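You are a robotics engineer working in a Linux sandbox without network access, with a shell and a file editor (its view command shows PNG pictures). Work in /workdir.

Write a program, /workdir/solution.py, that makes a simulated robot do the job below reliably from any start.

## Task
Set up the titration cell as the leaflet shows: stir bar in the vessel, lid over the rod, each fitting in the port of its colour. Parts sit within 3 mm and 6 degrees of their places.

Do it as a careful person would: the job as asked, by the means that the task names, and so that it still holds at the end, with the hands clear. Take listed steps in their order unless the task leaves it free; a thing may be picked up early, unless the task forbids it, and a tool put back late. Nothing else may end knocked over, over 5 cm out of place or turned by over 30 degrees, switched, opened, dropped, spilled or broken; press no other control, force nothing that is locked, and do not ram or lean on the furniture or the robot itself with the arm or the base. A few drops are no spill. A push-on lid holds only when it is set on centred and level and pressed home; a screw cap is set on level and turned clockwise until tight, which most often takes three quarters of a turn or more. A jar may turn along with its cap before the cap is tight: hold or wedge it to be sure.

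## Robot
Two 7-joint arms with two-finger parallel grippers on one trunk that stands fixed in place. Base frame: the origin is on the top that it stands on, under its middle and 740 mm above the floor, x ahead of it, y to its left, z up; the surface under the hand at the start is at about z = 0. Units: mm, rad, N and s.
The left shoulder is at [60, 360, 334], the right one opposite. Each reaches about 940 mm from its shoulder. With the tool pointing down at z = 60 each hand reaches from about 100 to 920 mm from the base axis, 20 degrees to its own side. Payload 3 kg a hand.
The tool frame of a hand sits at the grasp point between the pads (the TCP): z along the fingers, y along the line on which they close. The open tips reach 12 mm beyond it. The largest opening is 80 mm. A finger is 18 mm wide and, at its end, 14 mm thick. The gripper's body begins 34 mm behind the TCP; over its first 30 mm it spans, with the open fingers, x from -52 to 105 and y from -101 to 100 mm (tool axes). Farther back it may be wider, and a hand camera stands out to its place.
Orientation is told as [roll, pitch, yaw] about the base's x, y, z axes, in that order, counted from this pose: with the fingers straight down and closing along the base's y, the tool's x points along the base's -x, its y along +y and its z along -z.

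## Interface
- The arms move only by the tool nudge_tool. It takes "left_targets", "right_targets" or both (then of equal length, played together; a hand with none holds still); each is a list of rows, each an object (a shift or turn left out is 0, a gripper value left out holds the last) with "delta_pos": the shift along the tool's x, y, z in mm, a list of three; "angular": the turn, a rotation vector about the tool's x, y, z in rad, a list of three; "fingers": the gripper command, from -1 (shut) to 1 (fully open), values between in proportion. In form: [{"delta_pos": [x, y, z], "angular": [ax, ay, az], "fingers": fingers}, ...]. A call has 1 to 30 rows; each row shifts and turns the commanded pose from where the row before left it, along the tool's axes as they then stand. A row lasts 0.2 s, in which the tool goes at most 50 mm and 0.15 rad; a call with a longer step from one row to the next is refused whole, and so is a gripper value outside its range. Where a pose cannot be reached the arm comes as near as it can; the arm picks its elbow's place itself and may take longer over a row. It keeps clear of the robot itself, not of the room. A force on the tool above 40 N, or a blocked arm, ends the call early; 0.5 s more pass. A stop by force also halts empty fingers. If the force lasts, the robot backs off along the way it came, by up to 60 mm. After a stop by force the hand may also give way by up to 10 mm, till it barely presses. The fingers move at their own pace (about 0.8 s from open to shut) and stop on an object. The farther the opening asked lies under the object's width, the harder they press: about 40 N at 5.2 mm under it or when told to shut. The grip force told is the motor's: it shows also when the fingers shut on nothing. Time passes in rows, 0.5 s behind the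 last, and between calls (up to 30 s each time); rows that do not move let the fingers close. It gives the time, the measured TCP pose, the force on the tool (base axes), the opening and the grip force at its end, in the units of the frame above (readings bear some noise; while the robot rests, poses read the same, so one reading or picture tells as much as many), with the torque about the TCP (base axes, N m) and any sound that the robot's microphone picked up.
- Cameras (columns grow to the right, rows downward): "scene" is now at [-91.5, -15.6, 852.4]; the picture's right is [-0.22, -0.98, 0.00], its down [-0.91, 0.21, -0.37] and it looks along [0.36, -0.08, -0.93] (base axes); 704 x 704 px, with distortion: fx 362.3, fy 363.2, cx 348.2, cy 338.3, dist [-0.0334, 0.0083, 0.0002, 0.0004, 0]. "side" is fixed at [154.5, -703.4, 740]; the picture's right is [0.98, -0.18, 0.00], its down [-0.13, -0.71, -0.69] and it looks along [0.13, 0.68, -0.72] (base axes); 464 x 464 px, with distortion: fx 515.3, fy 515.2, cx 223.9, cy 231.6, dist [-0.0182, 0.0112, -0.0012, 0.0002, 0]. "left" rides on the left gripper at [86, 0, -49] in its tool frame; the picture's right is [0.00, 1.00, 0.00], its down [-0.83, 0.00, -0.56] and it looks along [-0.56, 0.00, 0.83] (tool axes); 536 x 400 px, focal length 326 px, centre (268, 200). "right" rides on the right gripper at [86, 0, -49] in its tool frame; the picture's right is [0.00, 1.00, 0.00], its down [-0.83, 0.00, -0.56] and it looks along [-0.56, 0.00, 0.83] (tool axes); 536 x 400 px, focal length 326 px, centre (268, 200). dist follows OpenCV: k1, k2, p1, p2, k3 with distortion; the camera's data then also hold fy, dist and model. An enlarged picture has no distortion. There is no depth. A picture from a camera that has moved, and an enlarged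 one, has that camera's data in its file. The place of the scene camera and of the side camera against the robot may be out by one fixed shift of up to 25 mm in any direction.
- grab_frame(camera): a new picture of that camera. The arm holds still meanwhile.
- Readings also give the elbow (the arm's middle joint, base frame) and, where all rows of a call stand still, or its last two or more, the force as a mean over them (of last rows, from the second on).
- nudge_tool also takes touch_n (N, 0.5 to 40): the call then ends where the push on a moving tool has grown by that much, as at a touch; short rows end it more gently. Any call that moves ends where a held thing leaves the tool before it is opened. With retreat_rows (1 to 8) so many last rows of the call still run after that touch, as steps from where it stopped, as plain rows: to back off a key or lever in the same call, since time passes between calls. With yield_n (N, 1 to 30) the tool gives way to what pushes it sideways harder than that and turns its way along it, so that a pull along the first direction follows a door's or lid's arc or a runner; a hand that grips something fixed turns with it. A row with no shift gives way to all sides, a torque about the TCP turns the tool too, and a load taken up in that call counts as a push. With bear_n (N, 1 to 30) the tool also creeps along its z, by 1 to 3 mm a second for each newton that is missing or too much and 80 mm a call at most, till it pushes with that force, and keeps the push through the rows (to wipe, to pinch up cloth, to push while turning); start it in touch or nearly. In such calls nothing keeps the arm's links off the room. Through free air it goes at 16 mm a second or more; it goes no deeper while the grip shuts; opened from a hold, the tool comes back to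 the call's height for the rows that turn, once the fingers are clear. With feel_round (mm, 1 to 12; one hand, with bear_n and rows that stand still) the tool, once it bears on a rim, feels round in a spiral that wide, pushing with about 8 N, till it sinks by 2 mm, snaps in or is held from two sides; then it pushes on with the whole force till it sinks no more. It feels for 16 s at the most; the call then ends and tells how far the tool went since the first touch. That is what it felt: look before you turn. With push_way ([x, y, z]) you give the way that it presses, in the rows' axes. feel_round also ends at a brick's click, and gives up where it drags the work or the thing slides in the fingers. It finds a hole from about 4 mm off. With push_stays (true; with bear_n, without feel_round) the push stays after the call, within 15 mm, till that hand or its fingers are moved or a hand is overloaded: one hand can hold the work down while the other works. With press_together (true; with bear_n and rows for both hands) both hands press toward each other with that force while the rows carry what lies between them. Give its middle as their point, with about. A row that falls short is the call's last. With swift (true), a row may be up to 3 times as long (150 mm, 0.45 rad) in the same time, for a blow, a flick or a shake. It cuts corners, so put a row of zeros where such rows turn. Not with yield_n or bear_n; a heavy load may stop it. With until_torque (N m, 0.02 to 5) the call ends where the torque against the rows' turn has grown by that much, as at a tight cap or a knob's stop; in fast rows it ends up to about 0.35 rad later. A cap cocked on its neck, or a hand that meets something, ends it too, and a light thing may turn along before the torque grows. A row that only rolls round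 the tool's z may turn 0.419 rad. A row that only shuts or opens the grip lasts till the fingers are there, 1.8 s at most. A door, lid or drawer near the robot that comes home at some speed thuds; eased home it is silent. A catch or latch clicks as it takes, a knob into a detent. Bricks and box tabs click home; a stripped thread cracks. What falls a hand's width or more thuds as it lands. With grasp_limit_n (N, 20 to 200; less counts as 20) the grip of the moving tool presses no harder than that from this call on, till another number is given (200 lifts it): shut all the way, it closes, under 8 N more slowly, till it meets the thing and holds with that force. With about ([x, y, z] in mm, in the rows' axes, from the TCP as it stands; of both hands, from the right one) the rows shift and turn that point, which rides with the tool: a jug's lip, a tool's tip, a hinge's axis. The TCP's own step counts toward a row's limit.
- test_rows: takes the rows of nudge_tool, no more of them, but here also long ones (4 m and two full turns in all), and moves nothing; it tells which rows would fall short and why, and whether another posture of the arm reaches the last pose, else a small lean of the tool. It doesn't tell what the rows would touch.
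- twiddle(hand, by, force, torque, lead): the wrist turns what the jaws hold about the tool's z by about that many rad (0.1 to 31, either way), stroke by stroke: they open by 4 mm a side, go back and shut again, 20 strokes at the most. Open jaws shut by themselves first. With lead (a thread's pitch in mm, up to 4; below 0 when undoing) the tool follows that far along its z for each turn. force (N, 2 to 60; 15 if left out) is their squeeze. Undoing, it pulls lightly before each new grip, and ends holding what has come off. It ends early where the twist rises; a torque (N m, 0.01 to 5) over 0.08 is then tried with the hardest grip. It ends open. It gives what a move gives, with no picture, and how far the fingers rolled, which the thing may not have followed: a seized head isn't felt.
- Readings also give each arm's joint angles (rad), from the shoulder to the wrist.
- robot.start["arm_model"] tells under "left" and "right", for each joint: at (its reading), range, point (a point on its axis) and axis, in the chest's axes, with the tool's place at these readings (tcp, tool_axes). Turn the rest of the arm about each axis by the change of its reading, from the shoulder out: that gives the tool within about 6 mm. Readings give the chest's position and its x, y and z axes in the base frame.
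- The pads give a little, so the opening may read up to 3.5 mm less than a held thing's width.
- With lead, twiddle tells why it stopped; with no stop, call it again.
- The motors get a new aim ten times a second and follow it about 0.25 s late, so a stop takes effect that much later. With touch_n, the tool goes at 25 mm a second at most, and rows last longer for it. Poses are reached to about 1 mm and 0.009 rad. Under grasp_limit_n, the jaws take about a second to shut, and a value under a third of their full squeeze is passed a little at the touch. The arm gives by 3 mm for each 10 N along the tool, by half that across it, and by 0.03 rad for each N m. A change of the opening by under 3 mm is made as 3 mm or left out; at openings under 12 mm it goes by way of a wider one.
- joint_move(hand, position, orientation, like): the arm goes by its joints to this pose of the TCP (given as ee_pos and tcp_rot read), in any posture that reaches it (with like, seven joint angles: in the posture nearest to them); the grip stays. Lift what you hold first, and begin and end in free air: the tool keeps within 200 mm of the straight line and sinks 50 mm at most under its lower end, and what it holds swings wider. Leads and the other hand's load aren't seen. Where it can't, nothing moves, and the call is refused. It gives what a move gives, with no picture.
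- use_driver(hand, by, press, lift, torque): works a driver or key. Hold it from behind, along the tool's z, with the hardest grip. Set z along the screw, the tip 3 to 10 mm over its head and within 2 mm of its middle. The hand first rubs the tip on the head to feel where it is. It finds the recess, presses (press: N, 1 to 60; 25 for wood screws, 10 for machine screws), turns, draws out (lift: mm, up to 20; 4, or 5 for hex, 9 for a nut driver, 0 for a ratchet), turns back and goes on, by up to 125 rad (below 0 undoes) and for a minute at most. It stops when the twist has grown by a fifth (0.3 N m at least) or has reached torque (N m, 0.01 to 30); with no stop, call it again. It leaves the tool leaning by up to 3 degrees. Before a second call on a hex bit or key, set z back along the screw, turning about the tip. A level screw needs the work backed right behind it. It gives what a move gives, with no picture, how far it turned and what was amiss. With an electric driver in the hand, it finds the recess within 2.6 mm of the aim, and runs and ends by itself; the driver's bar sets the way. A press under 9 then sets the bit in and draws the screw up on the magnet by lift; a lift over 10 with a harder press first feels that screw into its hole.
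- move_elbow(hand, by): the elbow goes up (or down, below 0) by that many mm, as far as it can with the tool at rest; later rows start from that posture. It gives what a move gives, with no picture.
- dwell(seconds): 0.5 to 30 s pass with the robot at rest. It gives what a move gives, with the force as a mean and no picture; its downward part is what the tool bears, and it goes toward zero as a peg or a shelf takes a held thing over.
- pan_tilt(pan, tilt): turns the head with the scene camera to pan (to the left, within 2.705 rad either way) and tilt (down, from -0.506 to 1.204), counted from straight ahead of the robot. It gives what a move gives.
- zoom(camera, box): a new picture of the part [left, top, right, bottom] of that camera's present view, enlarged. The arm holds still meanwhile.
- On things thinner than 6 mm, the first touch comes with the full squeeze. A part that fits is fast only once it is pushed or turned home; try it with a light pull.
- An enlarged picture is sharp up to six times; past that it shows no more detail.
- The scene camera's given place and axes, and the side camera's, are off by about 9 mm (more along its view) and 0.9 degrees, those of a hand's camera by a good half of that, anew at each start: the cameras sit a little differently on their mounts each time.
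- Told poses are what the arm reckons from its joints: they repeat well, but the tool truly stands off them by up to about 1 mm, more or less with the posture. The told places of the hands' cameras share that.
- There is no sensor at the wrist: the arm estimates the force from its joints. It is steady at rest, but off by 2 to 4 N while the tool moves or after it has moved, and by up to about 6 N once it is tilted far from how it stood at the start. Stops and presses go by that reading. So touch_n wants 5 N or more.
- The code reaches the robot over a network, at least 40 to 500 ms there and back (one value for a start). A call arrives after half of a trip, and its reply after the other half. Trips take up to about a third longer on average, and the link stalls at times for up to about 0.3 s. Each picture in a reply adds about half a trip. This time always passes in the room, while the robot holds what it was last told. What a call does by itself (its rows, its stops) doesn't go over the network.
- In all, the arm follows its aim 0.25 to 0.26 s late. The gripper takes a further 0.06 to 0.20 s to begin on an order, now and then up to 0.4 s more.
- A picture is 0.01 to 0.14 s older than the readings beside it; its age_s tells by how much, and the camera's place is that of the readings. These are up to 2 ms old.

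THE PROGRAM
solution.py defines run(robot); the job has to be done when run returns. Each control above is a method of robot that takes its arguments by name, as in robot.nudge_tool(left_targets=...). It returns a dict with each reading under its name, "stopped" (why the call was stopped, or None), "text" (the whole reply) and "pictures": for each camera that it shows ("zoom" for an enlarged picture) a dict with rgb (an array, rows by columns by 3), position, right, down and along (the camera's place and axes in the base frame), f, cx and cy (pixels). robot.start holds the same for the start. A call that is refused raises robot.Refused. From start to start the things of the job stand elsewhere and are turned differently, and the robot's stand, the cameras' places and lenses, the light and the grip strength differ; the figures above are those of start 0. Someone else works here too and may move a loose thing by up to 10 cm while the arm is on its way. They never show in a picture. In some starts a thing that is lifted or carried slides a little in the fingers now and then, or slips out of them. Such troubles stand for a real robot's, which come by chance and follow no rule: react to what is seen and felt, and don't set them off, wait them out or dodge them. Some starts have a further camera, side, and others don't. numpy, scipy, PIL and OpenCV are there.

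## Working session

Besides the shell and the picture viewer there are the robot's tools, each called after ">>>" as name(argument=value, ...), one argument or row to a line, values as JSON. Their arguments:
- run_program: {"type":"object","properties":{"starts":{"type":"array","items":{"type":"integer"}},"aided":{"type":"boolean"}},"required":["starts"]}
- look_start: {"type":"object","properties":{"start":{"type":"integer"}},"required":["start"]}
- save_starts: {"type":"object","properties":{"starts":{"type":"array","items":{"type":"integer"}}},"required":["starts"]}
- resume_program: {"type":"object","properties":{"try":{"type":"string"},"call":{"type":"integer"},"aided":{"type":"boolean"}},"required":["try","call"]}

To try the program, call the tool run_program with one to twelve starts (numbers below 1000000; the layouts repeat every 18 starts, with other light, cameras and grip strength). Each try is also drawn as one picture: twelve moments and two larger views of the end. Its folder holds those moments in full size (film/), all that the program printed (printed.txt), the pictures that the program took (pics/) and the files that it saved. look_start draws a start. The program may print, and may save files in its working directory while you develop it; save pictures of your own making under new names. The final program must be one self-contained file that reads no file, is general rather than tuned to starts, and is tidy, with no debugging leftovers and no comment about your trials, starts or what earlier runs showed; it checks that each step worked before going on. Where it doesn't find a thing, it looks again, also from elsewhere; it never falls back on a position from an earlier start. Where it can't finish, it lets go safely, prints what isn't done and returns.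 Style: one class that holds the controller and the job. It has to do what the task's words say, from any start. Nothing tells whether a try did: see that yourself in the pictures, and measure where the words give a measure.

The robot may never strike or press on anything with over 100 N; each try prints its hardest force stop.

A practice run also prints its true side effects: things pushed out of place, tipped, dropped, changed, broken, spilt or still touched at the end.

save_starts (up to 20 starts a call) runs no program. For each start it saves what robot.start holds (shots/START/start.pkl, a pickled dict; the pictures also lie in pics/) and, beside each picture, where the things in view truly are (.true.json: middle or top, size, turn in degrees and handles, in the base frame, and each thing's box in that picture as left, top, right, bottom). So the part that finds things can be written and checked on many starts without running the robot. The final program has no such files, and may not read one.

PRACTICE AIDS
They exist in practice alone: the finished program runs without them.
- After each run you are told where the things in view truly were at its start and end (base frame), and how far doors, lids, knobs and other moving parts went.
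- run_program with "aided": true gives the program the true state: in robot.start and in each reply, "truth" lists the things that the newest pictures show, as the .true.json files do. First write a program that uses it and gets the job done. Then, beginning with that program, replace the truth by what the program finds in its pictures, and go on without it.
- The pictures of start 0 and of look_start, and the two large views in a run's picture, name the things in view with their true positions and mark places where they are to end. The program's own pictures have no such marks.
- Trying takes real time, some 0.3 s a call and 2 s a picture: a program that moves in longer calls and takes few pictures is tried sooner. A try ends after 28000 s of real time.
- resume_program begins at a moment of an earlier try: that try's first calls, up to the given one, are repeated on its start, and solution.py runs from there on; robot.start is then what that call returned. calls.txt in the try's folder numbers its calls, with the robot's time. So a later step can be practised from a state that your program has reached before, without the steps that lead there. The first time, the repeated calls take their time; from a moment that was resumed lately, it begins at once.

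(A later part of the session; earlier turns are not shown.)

```bash
cd /workdir && cat src/b_motion.py
```

```text
    # ---------------------------------------------------------------- kinematics

    @staticmethod
    def links(hand, q):
        """Poses of shoulder, upper arm, elbow, forearm, wrist and tool for each row of joint angles."""
        s = MIRROR[hand]
        q = np.atleast_2d(q) * [s, 1, s, 1, s, 1, s]
        R1 = rz(q[:, 0])
        R3 = R1 @ ry(q[:, 1]) @ rz(q[:, 2])
        R4 = R3 @ ry(q[:, 3])
        R5 = R4 @ rz(q[:, 4])
        R6 = R5 @ ry(q[:, 5])
        shoulder = np.tile([60.0, -360.0 * s, 334.0], (len(q), 1))
        elbow = shoulder + R3 @ [82.5, 0, 316]
        wrist = elbow + R4 @ [-82.5, 0, 384]
        return [Pose(shoulder, R1), Pose(shoulder, R3), Pose(elbow, R4), Pose(wrist, R5), Pose(wrist, R6),
                Pose(wrist + R6 @ [-88, 0, 207], R6 @ rz(q[:, 6]))]

    def tool_at(self, hand, q):
        tool = self.links(hand, q)[-1]
        return Pose(tool.p[0], tool.R[0])

    @staticmethod
    def postures(hand, pose):
        """Joint angles that reach the pose, sampled over the last joint."""
        s = MIRROR[hand]
        q7 = np.arange(LOW[6], HIGH[6], 0.03)
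        R6 = pose.R @ rz(-s * q7)
        reach = pose.p - R6 @ [-88, 0, 207] - [60, -360 * s, 334]
        upper, fore = np.hypot(82.5, 316), np.hypot(82.5, 384)
        found = []
        with np.errstate(invalid="ignore", divide="ignore"):
            q4 = np.arccos(((reach ** 2).sum(1) - upper ** 2 - fore ** 2) / (2 * upper * fore))
            q4 += np.arctan2(82.5, 316) + np.arctan2(82.5, 384)
            v4 = ry(-q4) @ [82.5, 0, 316] + [-82.5, 0, 384]
            v6 = np.einsum("nji,nj->ni", R6, reach)
            roll = np.arcsin(-v6[:, 1] / v4[:, 0])
            for q5 in (roll, np.sign(roll) * np.pi - roll):
                q6 = np.arctan2(v4[:, 0] * np.cos(q5), v4[:, 2]) - np.arctan2(v6[:, 0], v6[:, 2])
                q6 = (q6 + 1.5) % (2 * np.pi) - 1.5
                R3 = R6 @ ry(-q6) @ rz(-q5) @ ry(-q4)
                for g in (1, -1):
                    q1 = np.arctan2(g * R3[:, 1, 2], g * R3[:, 0, 2])
                    q2 = g * np.arccos(np.clip(R3[:, 2, 2], -1, 1))
                    q3 = np.arctan2(g * R3[:, 2, 1], -g * R3[:, 2, 0])
                    found.append(np.stack([s * q1, q2, s * q3, q4, s * q5, q6, q7], 1))
        q = np.concatenate(found)
        return q[((q > LOW + 0.05) & (q < HIGH - 0.05)).all(1)]

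    def follow(self, hand, q, pose):
        """The posture with the least joint motion from q to a nearby pose, or None."""
        s = MIRROR[hand]
        for _ in range(5):
            l1, l3, l4, l5, l6, tool = (Pose(link.p[0], link.R[0]) for link in self.links(hand, q))
            error = np.r_[(pose.p - tool.p) / 300, turn_of(pose.R @ tool.R.T)]
            if np.abs(error).max() < 1e-3:
                return q if ((q > LOW + 0.03) & (q < HIGH - 0.03)).all() else None
            axes = np.array([s * UP, l1.R[:, 1], s * l3.R[:, 2], l4.R[:, 1], s * l5.R[:, 2], l6.R[:, 1],
                             s * tool.R[:, 2]])
            levers = tool.p - np.array([l1.p, l1.p, l1.p, l4.p, l5.p, l5.p, tool.p])
            J = np.c_[np.cross(axes, levers) / 300, axes].T
            q = q + J.T @ np.linalg.solve(J @ J.T + 1e-4 * np.eye(6), error)
        return None

    # ---------------------------------------------------------------- clearances

    @staticmethod
    def placed(frame, balls):
        centres = frame.p[:, None] + balls[:, :3] @ frame.R.transpose(0, 2, 1)
        return np.concatenate([centres, np.broadcast_to(balls[:, 3:], centres.shape[:2] + (1,))], -1)

    @staticmethod
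    def gap_to_solids(balls, solids):
        gap = np.full(len(balls), 1000.0)
        for solid in solids:
            local = (balls[..., :3] - solid.pose.p) @ solid.pose.R
            u = np.abs(local[..., 0]) - solid.half[0] + solid.taper * np.minimum(local[..., 2], solid.top)
            u, v = u / np.hypot(1, solid.taper), np.abs(local[..., 1]) - solid.half[1]
            side = np.hypot(np.maximum(u, 0), np.maximum(v, 0)) + np.minimum(np.maximum(u, v), 0) - solid.radius
            top = local[..., 2] - solid.top
            away = np.hypot(np.maximum(side, 0), np.maximum(top, 0)) + np.minimum(np.maximum(side, top), 0)
            gap = np.minimum(gap, (away - balls[..., 3]).min(1))
        return gap

    @staticmethod
    def gap_to_balls(a, b):
        square = ((a[..., :3] ** 2).sum(-1)[..., None] + (b[..., :3] ** 2).sum(-1)[:, None]
                  - 2 * a[..., :3] @ b[..., :3].transpose(0, 2, 1))
        return (np.sqrt(np.maximum(square, 0)) - a[..., 3:] - b[:, None, :, 3]).min((1, 2))

    def gap_to_walls(self, balls):
        return ((self.walls - balls[..., :2]).min(-1) - balls[..., 3]).min(1)

    def tip_balls(self, opening, load=None):
        """The fingers at this opening and what they hold, in the tool frame."""
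        fingers = np.array([(x, side * (opening / 2 + y), z, r) for side in (-1, 1) for x in (-3, 3)
                            for y, z, r in ((7, 5, 7), (8, -5, 8), (14, -15, 8), (19, -26, 9))])
        if load is None:
            return fingers
        balls = np.array(PARTS[load.name].balls, float)
        return np.r_[fingers, np.c_[load.pose.p + balls[:, :3] @ load.pose.R.T, balls[:, 3]]]

    def arm_balls(self, hand, q):
        frames = self.links(hand, q)
        return [self.placed(frame, balls) for frame, balls in zip(frames, LINK_BALLS + [PALM_BALLS])], frames[-1]

    def slot(self, name):
        return chain(self.at["holder"], upright(PARTS[name].slot, 0, 98))

    def seat(self, name):
        if name in FITTINGS:
            return chain(raised(self.at["lid"], -PARTS["lid"].seat.p[2]), PARTS[name].seat)
        return chain(self.at["stand"], PARTS[name].seat)

    def whereabouts(self, name):
        """Where a thing was last seen or put, or None."""
        if any(load and load.name == name for load in self.load.values()):
            return None
        if name in FITTINGS and name in self.done:
            return self.seat(name)
        if name in FITTINGS and name not in self.loose:
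            return self.slot(name) if "holder" in self.at else None
        return self.at.get(name)

    def solids(self, skip=()):
        solids = [Solid(pose, (97, 210), 8, 270, 0.364) for pose in self.leaflets]
        for name, shapes in SHAPES.items():
            pose = self.whereabouts(name)
            if pose is None or name in skip:
                continue
            if pose.R[2, 2] < 0.9:
                solids.append(Solid(upright(*pose.p[:2]), (0, 0), 60, 2 * pose.p[2] + 5))
            else:
                solids += [solid._replace(pose=chain(pose, solid.pose)) for solid in shapes]
        return solids

    def hand_gaps(self, tool, tips, skip=()):
        """Clearance of the hand from the room and from the robot's fixed parts. The fingers may near `skip`."""
        palm, ends = self.placed(tool, PALM_BALLS), self.placed(tool, tips)
        both = np.concatenate([palm, ends], 1)
        room = np.min([self.gap_to_solids(palm, self.solids()), self.gap_to_solids(ends, self.solids(skip)),
                       self.gap_to_walls(both), (palm[..., 2] - palm[..., 3]).min(1)], 0)
        return room, self.gap_to_solids(both, TRUNK), both

    def gaps(self, hand, q, tips, skip=(), other_q=PARKED):
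        """For each posture: clearance from the room, clearance from the robot, height of the hand's lowest point."""
        parts, tool = self.arm_balls(hand, q)
        room, own, whole_hand = self.hand_gaps(tool, tips, skip)
        arm, outer = np.concatenate(parts[1:5], 1), np.concatenate(parts[3:5] + [whole_hand], 1)
        other = HANDS[hand == "left"]
        other_parts, other_tool = self.arm_balls(other, other_q)
        other_arm = np.concatenate(other_parts[:5] + [self.placed(other_tool, np.array(
            [(20, y, -55, 85) for y in (-40, 40)]))], 1)
        room = np.min([room, self.gap_to_solids(arm, self.solids()) - 10, self.gap_to_walls(arm) - 10,
                       (arm[..., 2] - arm[..., 3]).min(1) - 40], 0)
        own = np.min([own, self.gap_to_solids(np.concatenate(parts[3:5], 1), TRUNK),
                      self.gap_to_solids(arm, TRUNK[:1]),
                      self.gap_to_balls(outer, np.concatenate([parts[0], parts[1][:, :2]], 1)),
                      self.gap_to_balls(np.concatenate([arm, whole_hand], 1), other_arm)], 0)
        return room, own, (whole_hand[..., 2] - whole_hand[..., 3]).min(1)

    # ---------------------------------------------------------------- planning

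    @staticmethod
    def crowding(room, own):
        """Cost of small clearances, infinite where they are too small."""
        cost = 2 * np.clip(1 - room / 30, 0, None) ** 2 + np.clip(7 - room, 0, None) + 4 * np.clip((26 - own) / 20, 0, None) ** 2
        return np.where((room < 2) | (own < -8), np.inf, cost)

    def approach(self, hand, pose, tips, skip=(), lift=0):
        """The best way to bring the tool down to the pose from at least `lift` above it, or None."""
        if any(h == hand and np.linalg.norm(pose.p - no.p) < 15 and np.linalg.norm(pose.R - no.R) < 0.15
               for h, no in self.refused):
            return None
        if np.isinf(self.crowding(*self.hand_gaps(Pose(pose.p[None], pose.R[None]), tips, skip)[:2])):
            return None
        q = self.postures(hand, pose)
        margin = np.minimum(q - LOW, HIGH - q)
        cost = (q ** 2) @ [0.05, 0, 0.4, 0, 0.25, 0, 0] + (np.clip(0.35 - margin, 0, None) ** 2).sum(1) * 12
        cost += 3 * np.clip(1.1 - q[:, 3], 0, None)
        order = np.argsort(cost)
        order = order[::len(order) // 40 + 1]
        if not len(order):
            return None
        room, own, lowest = self.gaps(hand, q[order], tips, skip)
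        cost = cost[order] + self.crowding(room, own)
        heights = np.arange(20, max(lift, CRUISE - lowest[0]) + 20, 20)
        for i in np.argsort(cost)[:3]:
            if np.isinf(cost[i]):
                break
            way = [q[order[i]]]
            for height in heights:
                step = self.follow(hand, way[-1], raised(pose, height))
                if step is None or np.abs(step - way[-1]).max() > 0.35:
                    break
                way.append(step)
            crowded = self.crowding(*self.gaps(hand, np.array(way), tips, skip)[:2])
            free = np.argmax(np.r_[crowded > crowded[0] + 2, True]) - 1
            if 20 * free >= lift:
                return Approach(cost[i] + crowded[free] + 0.3 * (len(heights) - free), hand, pose, way[0], way[free])
        return None

    def route(self, hand, goal):
        """Postures between which the arm can move in straight joint motions to the goal."""
        tips = self.tip_balls(self.reading[hand + "_opening"], self.load[hand])
        start, other_q = self.joints(hand), self.joints(HANDS[hand == "left"])
        ends = np.array([start, goal])
        usual = np.array([25, 22, CRUISE - 12, 0.65])[:, None]

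        def margins(q):
            return np.array([*self.gaps(hand, q, tips, other_q=other_q), -self.links(hand, q)[-1].R[:, 2, 2]])

        lacking = np.maximum(usual - margins(ends) + np.array([3, 3, 8, 0.05])[:, None], 0)

        def free_part(a, b):
            """The free beginning of the straight motion from a to b, and whether that is all of it."""
            q = np.linspace(a, b, int(np.linalg.norm(b - a) / 0.05) + 2)
            near = np.clip(1.3 - 1.5 * np.abs(q[:, None] - ends).max(-1), 0, 1)
            good = (margins(q) > usual - (near * lacking[:, None]).max(-1)).all(0)
            return q[:np.argmin(np.r_[good, False])], good.all()

        def grow(tree, target):
            branch = min(tree, key=lambda nodes: np.linalg.norm(nodes[-1] - target))
            q, whole = free_part(branch[-1], target)
            if whole or len(q) > 4:
                tree.append(branch + [target if whole else q[-3]])
            return whole

        def shortened(path):
            kept = path[:1]
            while len(path) > 1:
                path = path[next(i for i in range(len(path) - 1, 0, -1)
                                 if i == 1 or free_part(path[0], path[i])[1]):]
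                kept.append(path[0])
            return kept

        if free_part(start, goal)[1]:
            return [start, goal]
        found, trees = [], [[[start]], [[goal]]]
        for i in range(900):
            target = start + self.random.uniform(-0.1, 1.1) * (goal - start)
            target[1:6] += self.random.uniform(0, 0.5) * (PARKED - target)[1:6]
            target += self.random.normal(size=7) * self.random.uniform(0, 0.3 + i / 500)
            grow(trees[i % 2], np.clip(target, LOW + 0.1, HIGH - 0.1))
            if grow(trees[1 - i % 2], trees[i % 2][-1][-1]):
                found.append(shortened(trees[0][-1] + trees[1][-1][-2::-1]))
                trees = [[[start]], [[goal]]]
            if found and (len(found) == 5 or i > 150):
                return min(found, key=lambda path: (np.linalg.norm(np.diff(path, axis=0), axis=1) + 0.4).sum())
        raise Setback(f"the {hand} arm finds no free way")

    # ---------------------------------------------------------------- moving

    def joints(self, hand):
        return np.array(self.reading[hand + "_joint angles"], float)

    def measured(self, hand):
        return Pose(np.array(self.reading[hand + "_ee_pos"], float),
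                    Rotation.from_euler("xyz", self.reading[hand + "_tcp_rot"]).as_matrix() @ DOWN)

    def travel(self, hand, goal):
        """Moves the arm through free air to a posture."""
        if np.abs(goal - self.joints(hand)).max() < 0.02:
            return
        nodes = self.route(hand, goal)
        while len(nodes) > 1:
            path = self.links(hand, np.linspace(nodes[0], nodes[1], 11))[-1].p
            bow = np.linalg.norm(path - np.linspace(path[0], path[-1], 11), axis=1).max()
            if bow > 120 or path[:, 2].min() < path[[0, -1], 2].min() - 30:
                nodes.insert(1, (nodes[0] + nodes[1]) / 2)
                continue
            nodes.pop(0)
            pose = self.tool_at(hand, nodes[0])
            try:
                self.reading = self.robot.joint_move(
                    hand=hand, position=pose.p.tolist(), like=nodes[0].tolist(),
                    orientation=Rotation.from_matrix(pose.R @ DOWN).as_euler("xyz").tolist())
            except self.robot.Refused:
                raise Setback(f"the {hand} arm refuses a move") from None
            self.aim[hand] = pose
            if self.reading["stopped"]:
                self.aim[hand] = self.measured(hand)
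                raise Setback(f"the {hand} arm was stopped on its way")

    def rows(self, hand, pose, step):
        start = self.aim[hand]
        shift, spin = pose.p - start.p, turn_of(start.R.T @ pose.R)
        n = int(np.clip(np.ceil(max(np.linalg.norm(shift) / step, np.linalg.norm(spin) / 0.1)), 1, 30))
        return [{"delta_pos": (shift / n @ start.R @ turn(spin * i / n)).tolist(), "angular": (spin / n).tolist()}
                for i in range(n)]

    def slide(self, hand, pose, step=25, **guard):
        """Moves the tool in a straight line. Tells whether it got there without being stopped."""
        start = self.aim[hand]
        self.reading = self.robot.nudge_tool(**{hand + "_targets": self.rows(hand, pose, step)}, **guard)
        now, stopped = self.measured(hand), self.reading["stopped"]
        if stopped and "row's line" in stopped:
            way = pose.p - start.p
            part = np.clip((now.p - start.p) @ way / (way @ way + 1e-9), 0, 1)
            self.aim[hand] = Pose(start.p + part * way, start.R @ turn(part * turn_of(start.R.T @ pose.R)))
        else:
            self.aim[hand] = now if stopped else pose
        return not stopped

    def set_fingers(self, hand, opening):
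        self.reading = self.robot.nudge_tool(**{hand + "_targets": [{"fingers": min(opening / 40 - 1, 1.0)}]})
        return self.reading[hand + "_opening"]

    def reach(self, hand, q):
        self.travel(HANDS[hand == "left"], PARKED)
        self.travel(hand, q)
```

```bash
cd /workdir && cat src/c_plan.py; cat dev/p1.py dev/tw.py dev/kin.py
```

```text
    # ---------------------------------------------------------------- choosing grasps

    @staticmethod
    def grasps(name, tilt, skewed=False):
        """Tool poses in the part's frame, leaning by `tilt` about the line on which the fingers close."""
        yaws = np.arange(24) * np.pi / 12
        if name == "stir bar" and not skewed:
            yaws = [0, np.pi]
        tips = (PARTS[name].tips + 9 * abs(np.sin(tilt)) + 4 * np.cos(tilt)) * UP
        return [Pose(tips - 8 * R[:, 2], R) for R in (rz(yaw) @ ry(tilt) @ DOWN for yaw in yaws)]

    @staticmethod
    def opening_for(name, grasp):
        if name == "stir bar":
            return 26 + 26 * abs(grasp.R[0, 1])
        return min(80, PARTS[name].width + (14 if name == "lid" else 12))

    @staticmethod
    def turned(name, pose, any_way=False):
        """The poses in which the part looks the same as in this one."""
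        count = 24 if any_way else {"lid": 1, "stir bar": 2}.get(name, 24)
        return [Pose(pose.p, pose.R @ rz(2 * np.pi * i / count)) for i in range(count)]

    def ways_down(self, hand, name, grasp, goals, known):
        """Approaches that set the part, held by this grasp, at one of the goals; the best first."""
        tips = self.tip_balls(min(80, PARTS[name].width + 8))
        skip = {name, "lid", "holder"} | ({"vessel"} if name == "stir bar" else set())
        ways = []
        for goal in goals:
            pose = chain(goal, grasp)
            key = (hand, *np.round(np.r_[pose.p, 50 * pose.R[:, 0]] + 0.123))
            if key not in known:
                known[key] = self.approach(hand, pose, tips, skip, PARTS[name].depth + 25)
            ways.append(known[key])
        return sorted(filter(None, ways), key=lambda way: way.cost)

    def way_to_take(self, hand, name, pose, grasp):
        return self.approach(hand, chain(pose, grasp), self.tip_balls(self.opening_for(name, grasp)),
                             {name, "holder"} if name in FITTINGS else {name}, max(60, PARTS[name].depth + 25))

    def direct_plan(self, name, pose, tilts):
        """The cheapest (cost, approach, grasp) that can both take the part from the pose and seat it."""
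        plans, known = [], {}
        for tilt in tilts:
            if plans and min(plan[0] for plan in plans) < 7 + 12 * abs(tilt):
                break
            for hand, grasp in itertools.product(HANDS, self.grasps(name, tilt)):
                take = self.way_to_take(hand, name, pose, grasp)
                down = take and self.ways_down(hand, name, grasp, self.turned(name, self.seat(name)), known)
                if down:
                    effort = 0.15 * np.abs(take.above - self.joints(hand)).sum()
                    plans.append((take.cost + down[0].cost + effort + 12 * abs(tilt), take, grasp))
        return min(plans, key=lambda plan: plan[0], default=None)

    def free_spots(self, pose):
        """Empty places on the table to which a part can be brought from this pose, the handiest first."""
        spots = np.array([(x, y, 5.0, 0) for x in range(160, 500, 40) for y in range(-160, 660, 40)])[:, None]
        others = [Solid(other, (0, 0), 20, 50) for other in self.at.values()]
        room = np.minimum.reduce([self.gap_to_solids(spots, self.solids() + others), self.gap_to_walls(spots) - 30,
                                  self.gap_to_solids(spots, TRUNK) - 110])
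        merit = np.minimum(room, 120) - 0.05 * np.linalg.norm(spots[:, 0, :3] - pose.p, axis=1)
        poses = (upright(*spots[i, 0, :2], pose.p[2]) for i in np.argsort(-merit) if room[i] > 50)
        return itertools.islice(filter(self.is_bare, poses), 8)

    def relay_plan(self, name, pose):
        """An awkward grasp that only brings the part to a free spot: (cost, approach, grasp, spot)."""
        takes = []
        for tilt in TILTS:
            if takes and min(take[0] for take in takes) < 3 + 4 * abs(tilt):
                break
            for hand, grasp in itertools.product(HANDS, self.grasps(name, tilt, skewed=True)):
                skew = abs(np.sin(2 * yaw_of(grasp))) + abs(grasp.R[0, 1]) if name == "stir bar" else 0
                way = self.way_to_take(hand, name, pose, grasp)
                if way:
                    takes.append((way.cost + 4 * abs(tilt) + 2 * skew, way, grasp))
        for cost, way, grasp in sorted(takes, key=lambda take: take[0])[:3]:
            for spot in self.free_spots(pose):
                for down in self.ways_down(way.hand, name, grasp, self.turned(name, spot, True), {})[:12:3]:
                    onward = self.direct_plan(name, chain(down.pose, inverse(grasp)), TILTS[:1])
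                    if onward and onward[0] < 12:
                        return cost, way, grasp, chain(down.pose, inverse(grasp))
        return None

    def plan(self, name):
        """How to take the part, and the free spot to bring it to if it cannot go straight to its seat."""
        pose = self.whereabouts(name)
        direct = self.direct_plan(name, pose, TILTS[:1] if name == "stir bar" else TILTS[:5])
        if name not in FITTINGS and (direct is None or direct[0] > 15):
            relay = self.relay_plan(name, pose)
            if relay and (direct is None or relay[0] + 12 < direct[0]):
                return relay[1:]
        if direct is None:
            raise Setback(f"no arm can take the {name}")
        return direct[1], direct[2], None

    def viewpoints(self, hands, point, distance, tilts=(0.0,)):
        """Approaches from which a hand's camera looks at the point, the best first."""
        ways = []
        for hand, tilt, yaw in itertools.product(hands, tilts, np.arange(12) * np.pi / 6):
            R = rz(yaw) @ ry(tilt) @ DOWN
            lens = point - distance * R @ SIGHT
            ray = np.c_[np.linspace(point + 0.15 * (lens - point), lens, 12), np.full(12, 25)][None]
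            if self.gap_to_solids(ray, TRUNK + self.solids(SHAPES))[0] < 0:
                continue
            way = self.approach(hand, Pose(lens - R @ LENS, R), self.tip_balls(80))
            if way and way.cost < 8 and self.gap_to_balls(
                    ray, np.concatenate(self.arm_balls(hand, way.q)[0][:3], 1))[0] > 0:
                ways.append(way)
        return sorted(ways, key=lambda way: way.cost + 0.3 * np.abs(way.q - self.joints(way.hand)).sum())
import sys,time; sys.path.insert(0,'/workdir/dev')
import kin
exec(''.join(open('/workdir/'+f).read() for f in('src/a_head.py','src/b_motion.py','src/c_plan.py','dev/tw.py')))
np.set_printoptions(precision=2,suppress=True,linewidth=200)
class Rb: pass
for s in eval(sys.argv[1]):
    r=Rb(); r.start=dict(kin.load(s)); T={**kin.truth(s+18),**kin.truth(s)}; c=TitrationCell(r); c.is_bare=lambda s:True
    c.walls,c.leaflets=room_of(s)
    for t in T.values():
        if tname(t) in('stand','vessel','stir bar','lid','holder'): c.at[tname(t)]=tpose(t)
    if 'holder' not in c.at:
        for t in T.values():
            if tname(t) in FITTINGS: c.at['holder']=chain(tpose(t),upright(-PARTS[tname(t)].slot,0,-tpose(t).p[2]))
    print('start',s,c.walls,'stand',c.at['stand'].p[:2])
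    def go(h,q):
        try: n=len(c.route(h,q))
        except Setback:
            a=c.joints(h); print(a,q,c.tool_at(h,a).p,c.tool_at(h,q).p,c.load[h] and c.load[h].name,np.array(c.gaps(h,np.array([a,q]),c.tip_balls(c.reading[h+'_opening'],c.load[h])))); raise
        c.reading[h+'_joint angles']=q; return n-1
    try: print('  park',go('left',PARKED),go('right',PARKED))
    except Setback as e: print('  ',e)
    for n in PARTS:
        t0=time.time()
        if c.whereabouts(n) is None: print('  FAIL no truth',n); c.done.append(n); c.at[n]=c.seat(n); continue
        try:
          for k in range(2):
            way,g,spot=c.plan(n); h=way.hand; o=HANDS[h=='left']; k0=go(o,PARKED); k1=go(h,way.above); c.load[h]=Load(n,inverse(g)); c.reading[h+'_opening']=PARTS[n].width
            d=c.ways_down(h,n,g,[spot] if spot else c.turned(n,c.seat(n)),{})[0]
            k2=go(h,d.above); c.load[h]=None
            print('  %-9.9s %s tilt %.2f take %.1f put %.1f legs %d %d %s %.1fs'%(n,h[0],np.arccos(-g.R[2,2]),way.cost,d.cost,k1,k2,'RELAY %s'%spot.p if spot else '',time.time()-t0))
            c.at[n]=chain(d.pose,inverse(g))
            if not spot: break
        except Setback as e: print('  ',n,'FAIL',e); c.load=dict.fromkeys(HANDS)
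        c.done.append(n); c.at[n]=c.seat(n)
# truth helpers
TN={'cell stand':'stand','titration vessel':'vessel','long stir bar':'stir bar','cell lid':'lid','electrode sleeve':'sleeve','port stopper':'stopper','glass electrode':'electrode','fitting holder':'holder'}
def tname(t): return TN.get(t['name'],t['name'])
def tpose(t):
    n=tname(t); yaw=np.radians(t['yaw']); c=np.array(t['centre'],float); f=t['foot_top_z'][0]
    if n=='stand': c=c+rz(yaw)@[0,-12.5,0]
    if n=='lid': c=c+rz(yaw)@[0,-15,0]
    if n=='leaflet': yaw+=np.pi/2
    if n=='stir bar': f=f+5
    if n in FITTINGS: f=f+PARTS[n].depth
    return upright(c[0],c[1],f,yaw)
KEEP={0:(418,-525),1:(418,-225),2:(418,-525),3:(418,-425),4:(418,-125),5:(418,-525),6:(418,-425),7:(368,-475),8:(418,-425),9:(418,-125),10:(418,-425),11:(418,-425),12:(418,-325),13:(418,-475),14:(418,-325),15:(418,-225),16:(368,-475),17:(418,-425)}
LEAF={0:(580,-74,-87),1:(613,223,-88),2:(599,-128,-91),3:(618,78,-92),4:(619,394,-91),5:(622,-50,-90),6:(582,-35,-95),7:(565,-38,-92),8:(593,116,-84),9:(622,350,-90),10:(620,94,-90),11:(606,3,-86),12:(615,149,-90),13:(603,83,-89),14:(622,150,-90),15:(622,250,-90),16:(518,-104,-96),17:(596,51,-88)}
def room_of(s):
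    k=KEEP[s%18]; l=LEAF[s%18]
    return np.array([k[0]+312.,k[1]+1075.]),[upright(l[0],l[1],0,np.radians(l[2]+90)),upright(k[0]+204,k[1]-165)]
import numpy as np, pickle, json, glob
from scipy.spatial.transform import Rotation as Rot
DOWN=np.diag([-1.,1.,-1.])
def rz(a): return Rot.from_rotvec([0,0,a]).as_matrix()
def rots(axis,a):
    K=np.array([[0,-axis[2],axis[1]],[axis[2],0,-axis[0]],[-axis[1],axis[0],0]])
    return np.eye(3)+np.sin(a)[...,None,None]*K+(1-np.cos(a))[...,None,None]*(K@K)
class Arm:
    def __init__(s,m,chest):
        s.lo,s.hi=np.array(m['range']).T
        ax=np.array(m['axis'],float); pt=np.array(m['point'],float)+chest
        ax/=np.linalg.norm(ax,axis=1)[:,None]
        tcp=np.array(m['tcp'])+chest; R=Rot.from_matrix(np.array(m['tool_axes']).T).as_matrix()
        for i in range(6,-1,-1):
            Q=rots(ax[i],np.array(-m['at'][i]))
            ax[i+1:]=ax[i+1:]@Q.T; pt[i+1:]=(pt[i+1:]-pt[i])@Q.T+pt[i]
            tcp=Q@(tcp-pt[i])+pt[i]; R=Q@R
        s.ax,s.pt,s.tcp,s.R=ax,pt,tcp,R
    def frames(s,q):
        q=np.atleast_2d(q); n=len(q)
        R=np.broadcast_to(np.eye(3),(n,3,3)); t=np.zeros((n,3)); Rs=[];ts=[]
        for i in range(7):
            Q=rots(s.ax[i],q[:,i])
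            t=t+np.einsum('nij,nj->ni',R,s.pt[i]-Q@s.pt[i]); R=R@Q
            Rs.append(R);ts.append(t)
        return np.stack(Rs,1),np.stack(ts,1)
    def fk(s,q):
        R,t=s.frames(q); return R[:,6]@s.tcp+t[:,6],R[:,6]@s.R
def load(s): return pickle.load(open(f'/workdir/shots/{s}/start.pkl','rb'))
def truth(s):
    T={}
    for f in glob.glob(f'/workdir/shots/{s}/pics/*.true.json'):
        for t in json.load(open(f))['things']:
            n=t['name']
            if n=='leaflet' and t['centre'][0] in (622,572) and t['yaw']==-90 and t['centre'][1]<-150: n='leaflet2'
            T[n]=t
    return T
if __name__=='__main__':
    np.set_printoptions(precision=3,suppress=True)
    for st in (0,5):
      d=load(st)
      for h in ('left','right'):
        a=Arm(d['arm_model'][h],np.array(d['chest position']))
        print(a.ax.T,a.pt.T,a.tcp,a.R,sep='\n')
        for s in range(1,4):
            e=load(s); print(a.fk(np.array(e['arm_model'][h]['at']))[0][0]-e[h+'_ee_pos'])
```

View /workdir/start0/pics/000_scene.png

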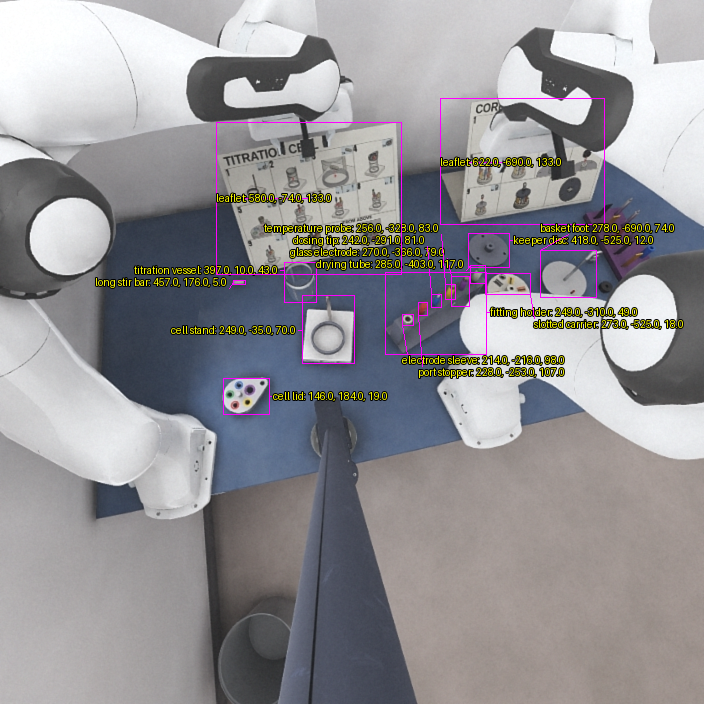

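```bash
cd /workdir && cat dev/geo.py dev/g2.py dev/o1.py dev/mont.py dev/base.py; cat solution.py | head -50; ls runs/010_start11 runs/010_start11/pics | head -40
```

```text
import numpy as np, pickle, cv2
from scipy.spatial.transform import Rotation as Rot
from scipy.optimize import least_squares
from scipy.ndimage import map_coordinates, gaussian_filter1d
from base import rz
CH=dict(lum=[1/3]*3,white=[1,0,0],red=[1,-.5,-.5],green=[-.5,1,-.5],yellow=[.5,.5,-1],blue=[-1,0,1],purple=[.5,-1,.5])
def cam(pic,g,h):
    A=np.array([pic['right'],pic['down'],pic['along']]); A=Rot.from_matrix(A).as_matrix()
    c=pic['position']+A.T@[g[h+'tx'],g[h+'ty'],g[h+'tz']]
    return c,Rot.from_rotvec(np.array([g[h+'rx'],g[h+'ry'],g[h+'rz']])/1000).as_matrix()@A
def proj(pic,g,h,P):
    c,A=cam(pic,g,h); v=(P-c)@A.T
    return v[...,:2]/v[...,2:]*pic['f']*g.get('fs',1)+[pic['cx']+g.get('du',0),pic['cy']+g.get('du',0)]
def arc(c,r,z,a0,a1,n=40):
    a=np.linspace(a0,a1,n); return np.stack([c[0]+r*np.cos(a),c[1]+r*np.sin(a),z+0*a],1)
def line(a,b,n=20): return np.linspace(a,b,n)
def fit(views,model,g,free,reaches=(14,8,4,3,3),show=None,verbose=True):
    for reach in reaches:
        obs=[]
        for v in views:
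            pic,h=v['pic'],v['cam'][0]; c0=cam(pic,g,h)[0]; o=[]
            for name,P,ch,sg in model(g,c0,v):
                uv=proj(pic,g,h,P); t=np.gradient(uv,axis=0); t/=np.linalg.norm(t,axis=1)[:,None]; n=np.stack([t[:,1],-t[:,0]],1)
                s=np.arange(-reach-2,reach+2.01,.5); F=pic['rgb']@np.array(CH[ch],float)
                pr=np.mean([map_coordinates(F,(uv[:,None]+k*t[:,None]+s[None,:,None]*n[:,None])[...,::-1].transpose(2,0,1),order=1,cval=np.nan) for k in(-1,0,1)],0)
                d=gaussian_filter1d(pr,1.5,axis=1,order=1)*sg; d=np.nan_to_num(d,nan=-1)
                i=np.argmax(d[:,4:-4],1)+4; r=np.arange(len(i)); a,b,c=d[r,i-1],d[r,i],d[r,i+1]
                off=s[i]+.25*(a-c)/np.minimum(a-2*b+c,-1e-6); ok=(b>1.5)&(b>=a)&(b>=c)
                o.append((uv+off[:,None]*n,n,ok,name))
            obs.append((c0,o))
        def res(x,split=False):
            gg={**g,**dict(zip(free,x))}; out=[]
            for v,(c0,o) in zip(views,obs):
                for (name,P,_,_),(e,n,ok,_) in zip(model(gg,c0,v),o):
                    out.append((name,(((proj(v['pic'],gg,v['cam'][0],P)-e)*n).sum(1))[ok]))
            return out if split else np.concatenate([r for _,r in out]+[(x-x0)*1e-2])
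        x0=np.array([g[k] for k in free],float)
        sol=least_squares(res,x0,loss='cauchy',f_scale=max(reach/4,.5),x_scale='jac'); g.update(zip(free,sol.x))
    if verbose:
        print({k:round(float(g[k]),3) for k in free}); D={}
        for n,r in res(sol.x,True): D.setdefault(n,[]).extend(r)
        print({n:(len(r),round(float(np.median(r)),2),round(float(np.median(np.abs(r))),2)) for n,r in D.items() if len(r)})
    if show:
        ims=[]
        for v,(c0,o) in zip(views,obs):
            im=cv2.resize(v['pic']['rgb'][...,::-1],None,fx=2,fy=2,interpolation=cv2.INTER_CUBIC)
            for name,P,_,_ in model(g,c0,v):
                for u in proj(v['pic'],g,v['cam'][0],P): cv2.circle(im,tuple(int(k) for k in np.round(u*2+.5)),1,(0,0,255),-1)
            ims.append(im)
        from mont import mont
        mont(ims[:4],2,show,1072,800)
    return g
def zero(h): return {h+k:0. for k in('tx','ty','tz','rx','ry','rz')}
from geo import *
L=pickle.load(open('../runs/006_start7/log.pkl','rb'))
g=pickle.load(open('g1.pkl','rb'))
g['x']+=4.15*np.sin(np.radians(44)); g['y']-=4.15*np.cos(np.radians(44))
g.update(pr=25.,r1=10.05,r2=13.1,kr=5,kz=37,lr=41,hy=57,hr=6.5)
ang=dict(purple=90,blue=162,green=234,red=306,yellow=18)
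g.update(sx=308-7.5*np.sin(np.radians(6)),sy=72-7.5*np.cos(np.radians(6)),syaw=-6.,pz=20.,ro=42.,ri=37.,rh=30.,rc=28.,w=60.,f=60.,b=75.,pzz=19.,ry=57,rr=5.)
def near(c,p,r,z,half=1.4,far=False,n=30):
    a=np.arctan2(c[1]-p[1],c[0]-p[0])+np.pi*far; return arc(p,r,z,a+half,a-half,n)
def model(g,c,v):
    out=[]
    if v['tag']=='lid':
        R=rz(np.radians(g['yaw'])); o=np.array([g['x'],g['y'],0])
        for k,a in ang.items():
            p=o+R@rz(np.radians(a))@[g['pr'],0,0]
            out.append((k,arc(p,g['r2' if k=='purple' else 'r1'],g['z'],6.2,0),k,-1))
        out.append(('outline',arc(o,g['lr'],g['z'],np.radians(g['yaw'])+6.6,np.radians(g['yaw'])+2.8,80),'white',-1))
        out.append(('knob',near(c,o,g['kr'],g['kz'],1.2),'lum',-1))
    else:
        R=rz(np.radians(g['syaw'])); o=np.array([g['sx'],g['sy'],0])
        out.append(('ofar',near(c,o,g['ro'],g['rh'],1.1,True),'white',1))
        out.append(('onear',near(c,o,g['ro'],g['pz'],1.0),'white',1))
        out.append(('ifar',near(c,o,g['ri'],g['pz'],1.3,True),'white',-1))
        out.append(('inear',near(c,o,g['ri2'],g['rc'],1.0),'white',-1))
        C=[o+R@p for p in([-g['w'],-g['f'],0],[-g['w'],g['b'],0],[g['w'],g['b'],0],[g['w'],-g['f'],0])]
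        for i in range(4):
            a,b=C[i],C[(i+1)%4]; t=(b-a)/np.linalg.norm(b-a); n=np.array([-t[1],t[0],0])
            facing=((c-a)@n)>0 if 'face' not in v else v['face'][i]
            out.append(('edgeN' if v.setdefault('f%d'%i,facing) else 'edgeF',line(a+8*t,b-8*t,30)+[0,0,g['bz'] if v['f%d'%i] else g['pzz']],'white',-1))
    return out
g.update(ri2=37,bz=1.)
HE=list(zero('r'))
V=L[6:12]+L[:6]
fit(V[:6],model,g,['sx','sy','syaw'],reaches=(10,8),show='../v/a.png')
fit(V,model,g,['sx','sy','syaw','x','y','yaw','pz','ro','ri','rh','rc','w','f','b','pzz','kr','kz','lr','r1','r2','bz']+HE,reaches=(8,5,4,3,3),show='../v/a.png')
fit(V,model,g,['sx','sy','syaw','x','y','yaw','pz','ro','ri','ri2','rh','rc','w','f','b','pzz','kr','kz','lr','r1','r2','bz','fs','pr','du']+HE,reaches=(4,3,3))
import sys; sys.path.insert(0,'/workdir/dev')
from kin import *
import cv2
from mont import mont
np.set_printoptions(precision=2,suppress=True,linewidth=200)
def ortho(k,z,x0,x1,y0,y1,res):
    xs=np.arange(x1,x0,-res); ys=np.arange(y1,y0,-res)
    P=np.stack(np.broadcast_arrays(xs[:,None],ys[None],z),-1)
    A=np.array([k['right'],k['down'],k['along']]); v=(P-k['position'])@A.T
    u=v[...,:2]/v[...,2:]; r2=(u**2).sum(-1,keepdims=True); d=k.get('dist',[0]*5); u=u*(1+d[0]*r2+d[1]*r2*r2)
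    return cv2.remap(k['rgb'],(u[...,0]*k['f']+k['cx']).astype('f'),(u[...,1]*k.get('fy',k['f'])+k['cy']).astype('f'),cv2.INTER_LINEAR)
ims=[]
for s in range(18):
    st=load(s); k=st['pictures']['scene']
    print(s,np.round(st['left_ee_pos']),np.round(st['left_joint angles'],1),np.round(st['right_ee_pos']),np.round(st['right_joint angles'],1),np.round(k['position']),[st[x] for x in st if 'pan' in x])
    im=ortho(k,0.,-150,900,-1000,1150,4)[...,::-1].copy()
    cv2.putText(im,str(s),(5,20),0,.7,(0,0,255),2)
    for y in (-360,360): cv2.circle(im,(int((1150-y)/4),int((900-60)/4)),4,(0,0,255),-1)
    ims.append(im)
mont(ims,3,'v/a.png',538,263)
import sys,pickle,cv2,numpy as np
def mont(ims,cols,out,w=536,h=400):
    T=[]
    for im in ims:
        s=min(w/im.shape[1],h/im.shape[0]); im=cv2.resize(im,None,fx=s,fy=s,interpolation=cv2.INTER_AREA if s<1 else cv2.INTER_CUBIC)
        t=np.zeros((h,w,3),np.uint8); t[:im.shape[0],:im.shape[1]]=im[:h,:w]; T.append(t)
    while len(T)%cols: T.append(np.zeros((h,w,3),np.uint8))
    cv2.imwrite(out,np.vstack([np.hstack(T[i:i+cols]) for i in range(0,len(T),cols)]))
if __name__=='__main__':
    L=pickle.load(open(sys.argv[1]+'/log.pkl','rb'))
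    idx=eval(sys.argv[2]) if len(sys.argv)>2 else range(len(L))
    ims=[]
    for i in idx:
        im=L[i]['pic']['rgb'][...,::-1].copy(); cv2.putText(im,f"{i} {L[i]['tag']}",(5,20),0,.6,(0,255,255),2); ims.append(im)
    mont(ims,int(sys.argv[3]) if len(sys.argv)>3 else 3,'/workdir/v/a.png')
import numpy as np, pickle, time
from scipy.spatial.transform import Rotation as Rot
np.set_printoptions(precision=3,suppress=True,linewidth=160)
DOWN=np.diag([-1.,1.,-1.])
def rz(a):
    a=np.asarray(a,float); c,s=np.cos(a),np.sin(a); o=np.zeros_like(a)
    return np.stack([c,-s,o,s,c,o,o,o,o+1],-1).reshape(a.shape+(3,3))
def ry(a):
    a=np.asarray(a,float); c,s=np.cos(a),np.sin(a); o=np.zeros_like(a)
    return np.stack([c,o,s,o,o+1,o,-s,o,c],-1).reshape(a.shape+(3,3))
LO=np.array([-2.862,-1.728,-2.862,0.105,-2.862,-0.576,-3.648]);HI=np.array([2.862,1.728,2.862,3.037,2.862,3.124,2.077])
def ik(hand,p,R,step=0.04):
    s=-1 if hand=='left' else 1; S=np.array([60,-360*s,334.])
    q7=np.arange(LO[6],HI[6],step)
    R6=R@rz(-s*q7); d=p-R6@np.array([-88,0,207.])-S
    a,b=np.hypot(82.5,316),np.hypot(82.5,384)
    c=((d**2).sum(1)-a*a-b*b)/(2*a*b)
    with np.errstate(invalid='ignore'):
        q4=np.arccos(c)+np.arctan2(82.5,316)+np.arctan2(82.5,384)
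        v4=ry(-q4)@np.array([82.5,0,316])+np.array([-82.5,0,384]); v6=np.einsum('nji,nj->ni',R6,d)
        t=np.arcsin(-v6[:,1]/v4[:,0])
    out=[]
    for t5 in (t,np.sign(t)*np.pi-t):
        q6=np.arctan2(v4[:,0]*np.cos(t5),v4[:,2])-np.arctan2(v6[:,0],v6[:,2]); q6=(q6+1.5)%(2*np.pi)-1.5
        R3=R6@ry(-q6)@rz(-t5)@ry(-q4)
        for g in (1,-1):
            q2=g*np.arccos(np.clip(R3[:,2,2],-1,1)); q1=np.arctan2(g*R3[:,1,2],g*R3[:,0,2]); q3=np.arctan2(g*R3[:,2,1],-g*R3[:,2,0])
            out.append(np.stack([s*q1,q2,s*q3,q4,s*t5,q6,q7],1))
    q=np.concatenate(out)
    return q[((q>LO+0.02)&(q<HI-0.02)).all(1)]
class Ex:
    def __init__(s,robot):
        s.r=robot; s.last=robot.start; s.log=[]
    def pose(s,h):
        return np.array(s.last[h+'_ee_pos']),Rot.from_euler('xyz',s.last[h+'_tcp_rot']).as_matrix()@DOWN
    def note(s,h,r,tag):
        s.last=r
        print(tag,'t',r['t'],r[h+'_ee_pos'],r[h+'_tcp_rot'],'F',r[h+'_ft_force'],'open',r[h+'_opening'],r[h+'_grasp_force'],'q',r[h+'_joint angles'],r['stopped'] or '')
        return r
    def jm(s,h,p,yaw,R=None,like=None):
        R=rz(yaw)@DOWN if R is None else R
        if like is None:
            q=ik(h,np.array(p,float),R); like=q[np.argmin(np.abs(q[:,2])+np.abs(q[:,4])*.5)]
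        return s.note(h,s.r.joint_move(hand=h,position=[float(v) for v in p],orientation=Rot.from_matrix(R@DOWN).as_euler('xyz').tolist(),like=[float(v) for v in like]),'jm')
    def rows(s,h,p,yaw,R=None,step=30,fingers=None,astep=0.14):
        p0,R0=s.pose(h); R=rz(yaw)@DOWN if R is None else R
        w=Rot.from_matrix(R0.T@R).as_rotvec(); d=np.array(p)-p0
        n=int(max(1,np.ceil(np.linalg.norm(d)/step),np.ceil(np.linalg.norm(w)/astep)))
        rows=[]
        for i in range(n):
            Ri=R0@Rot.from_rotvec(w*i/n).as_matrix()
            rows.append({'delta_pos':(Ri.T@d/n).tolist(),'angular':(w/n).tolist()})
        if fingers is not None: rows[0]['fingers']=fingers
        return rows
    def go(s,h,p,yaw,R=None,step=30,fingers=None,**kw):
        return s.note(h,s.r.nudge_tool(**{h+'_targets':s.rows(h,p,yaw,R,step,fingers)},**kw),'go %s %.3f'%(np.round(p,1),yaw or 0))
    def grip(s,h,mm,**kw):
        return s.note(h,s.r.nudge_tool(**{h+'_targets':[{'fingers':mm/40-1}]},**kw),'grip %s'%mm)
    def snap(s,h,tag,P=None,span=None,cam=None):
        cam=cam or h
        if P is None: pic=s.r.grab_frame(camera=cam)['pictures'][cam]
        else:
            if cam in('left','right'):
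                p,R=s.pose(cam); c=p+R@[86,0,-49]; A=np.array([[0,1,0],[-.827,0,-.562],[-.562,0,.827]])@R.T; f,cx,cy,W,H=325.9,268,200,536,400
            else:
                k=s.r.start['pictures'][cam]; c=k['position'];A=np.array([k['right'],k['down'],k['along']]); f,cx,cy=k['f'],k['cx'],k['cy'];H,W=k['rgb'].shape[:2]
            v=A@(np.array(P)-c); u=v[:2]/v[2]*f+[cx,cy]; hh=min(span/v[2]*f/2,H/2); ww=hh*W/H
            u=np.clip(u,[ww,hh],[W-ww,H-hh])
            pic=s.r.zoom(camera=cam,box=[int(u[0]-ww),int(u[1]-hh),int(u[0]+ww),int(u[1]+hh)])['pictures']['zoom']
        s.log.append(dict(tag=tag,hand=h,cam=cam,pic=pic,read={k:v for k,v in s.last.items() if k not in('pictures','text')}))
    def save(s): pickle.dump(s.log,open('log.pkl','wb'))
"""Sets up the titration cell in the order of its leaflet. Lengths are in mm, angles in rad."""
import itertools
from collections import namedtuple

import cv2
import numpy as np
from scipy.ndimage import gaussian_filter1d
from scipy.sparse.csgraph import dijkstra
from scipy.spatial.transform import Rotation

UP = np.array([0.0, 0.0, 1.0])
DOWN = np.diag([-1.0, 1.0, -1.0])
HANDS = ("left", "right")
MIRROR = {"left": -1, "right": 1}
LOW = np.array([-2.862, -1.728, -2.862, 0.105, -2.862, -0.576, -3.648])
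HIGH = np.array([2.862, 1.728, 2.862, 3.037, 2.862, 3.124, 2.077])
PARKED = np.array([0.0, -0.45, 0.0, 1.6, 0.0, 1.99, 0.0])
LENS = np.array([86.0, 0.0, -49.0])
SIGHT = np.array([-0.562, 0.0, 0.827])
CRUISE = 200
TILTS = (0.0, 0.25, -0.25, 0.5, -0.5, 0.75, -0.75)

# Balls (x, y, z, radius) that cover each link, in the frames that links() returns.
LINK_BALLS = [np.array(balls, float) for balls in (
    [(0, -65, 0, 62), (0, 65, 0, 62)],
    [(0, 0, 100, 65), (0, 0, 170, 65), (25, 0, 245, 65), (82, -50, 316, 60), (82, 50, 316, 60)],
    [(-60, 0, 70, 65), (-82, 0, 130, 62), (-82, 0, 195, 62)],
    [(0, side * y, z, 52) for side in (-1, 1) for y, z in ((45, -130), (65, -65), (65, 0))],
    [(0, 0, 0, 55), (-88, 0, -35, 55), (-88, 0, 15, 55), (-88, 0, 65, 66)],
)]
PALM_BALLS = np.array(
    [(x, y, -44, 10) for x in (-16, 0, 16) for y in np.linspace(-91, 91, 13)]
    + [(0, y, z, 30) for y in np.linspace(-71, 71, 6) for z in (-68, -90)]
    + [(-41, 0, -56, 11), (-39, 0, -76, 13), (-28, 0, -56, 11), (48, 0, -88, 20), (78, 0, -90, 22)]
    + [(x, y, z, 12) for x in (80, 94) for y in (-26, 0, 26) for z in (-52, -72)])

Pose = namedtuple("Pose", "p R")
# An upright box with rounded corners whose x faces lean inward by `taper` for each mm of height.
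Solid = namedtuple("Solid", "pose half radius top taper", defaults=[0.0])
# A vertical way between a working pose and the posture `above` it.
Approach = namedtuple("Approach", "cost hand pose q above")
Load = namedtuple("Load", "name pose")
# In a part's own frame: where it belongs on the stand, how low the finger tips take it, its width there,
# how far it reaches into its seat, balls that cover it and its top; for a fitting also its slot in the holder.
Part = namedtuple("Part", "seat tips width depth balls top slot", defaults=[None])


def rz(a):
    c, s, o = np.cos(a), np.sin(a), np.zeros(np.shape(a))
    return np.stack([c, -s, o, s, c, o, o, o, o + 1], -1).reshape(np.shape(a) + (3, 3))
runs/010_start11:
calls.txt
film
film.png
log.pkl
pics
printed.txt
solution.py

runs/010_start11/pics:
000_left.json
000_left.png
000_right.json
000_right.png
000_scene.json
000_scene.png
000_side.json
000_side.png
005_left.json
005_left.png
010_left.json
010_left.png
012_left.json
012_left.png
014_left.json
014_left.png
017_left.json
017_left.png
019_left.json
019_left.png
023_left.json
023_left.png
027_left.json
027_left.png
034_left.json
034_left.png
036_left.json
036_left.png
040_left.json
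040_left.png
```

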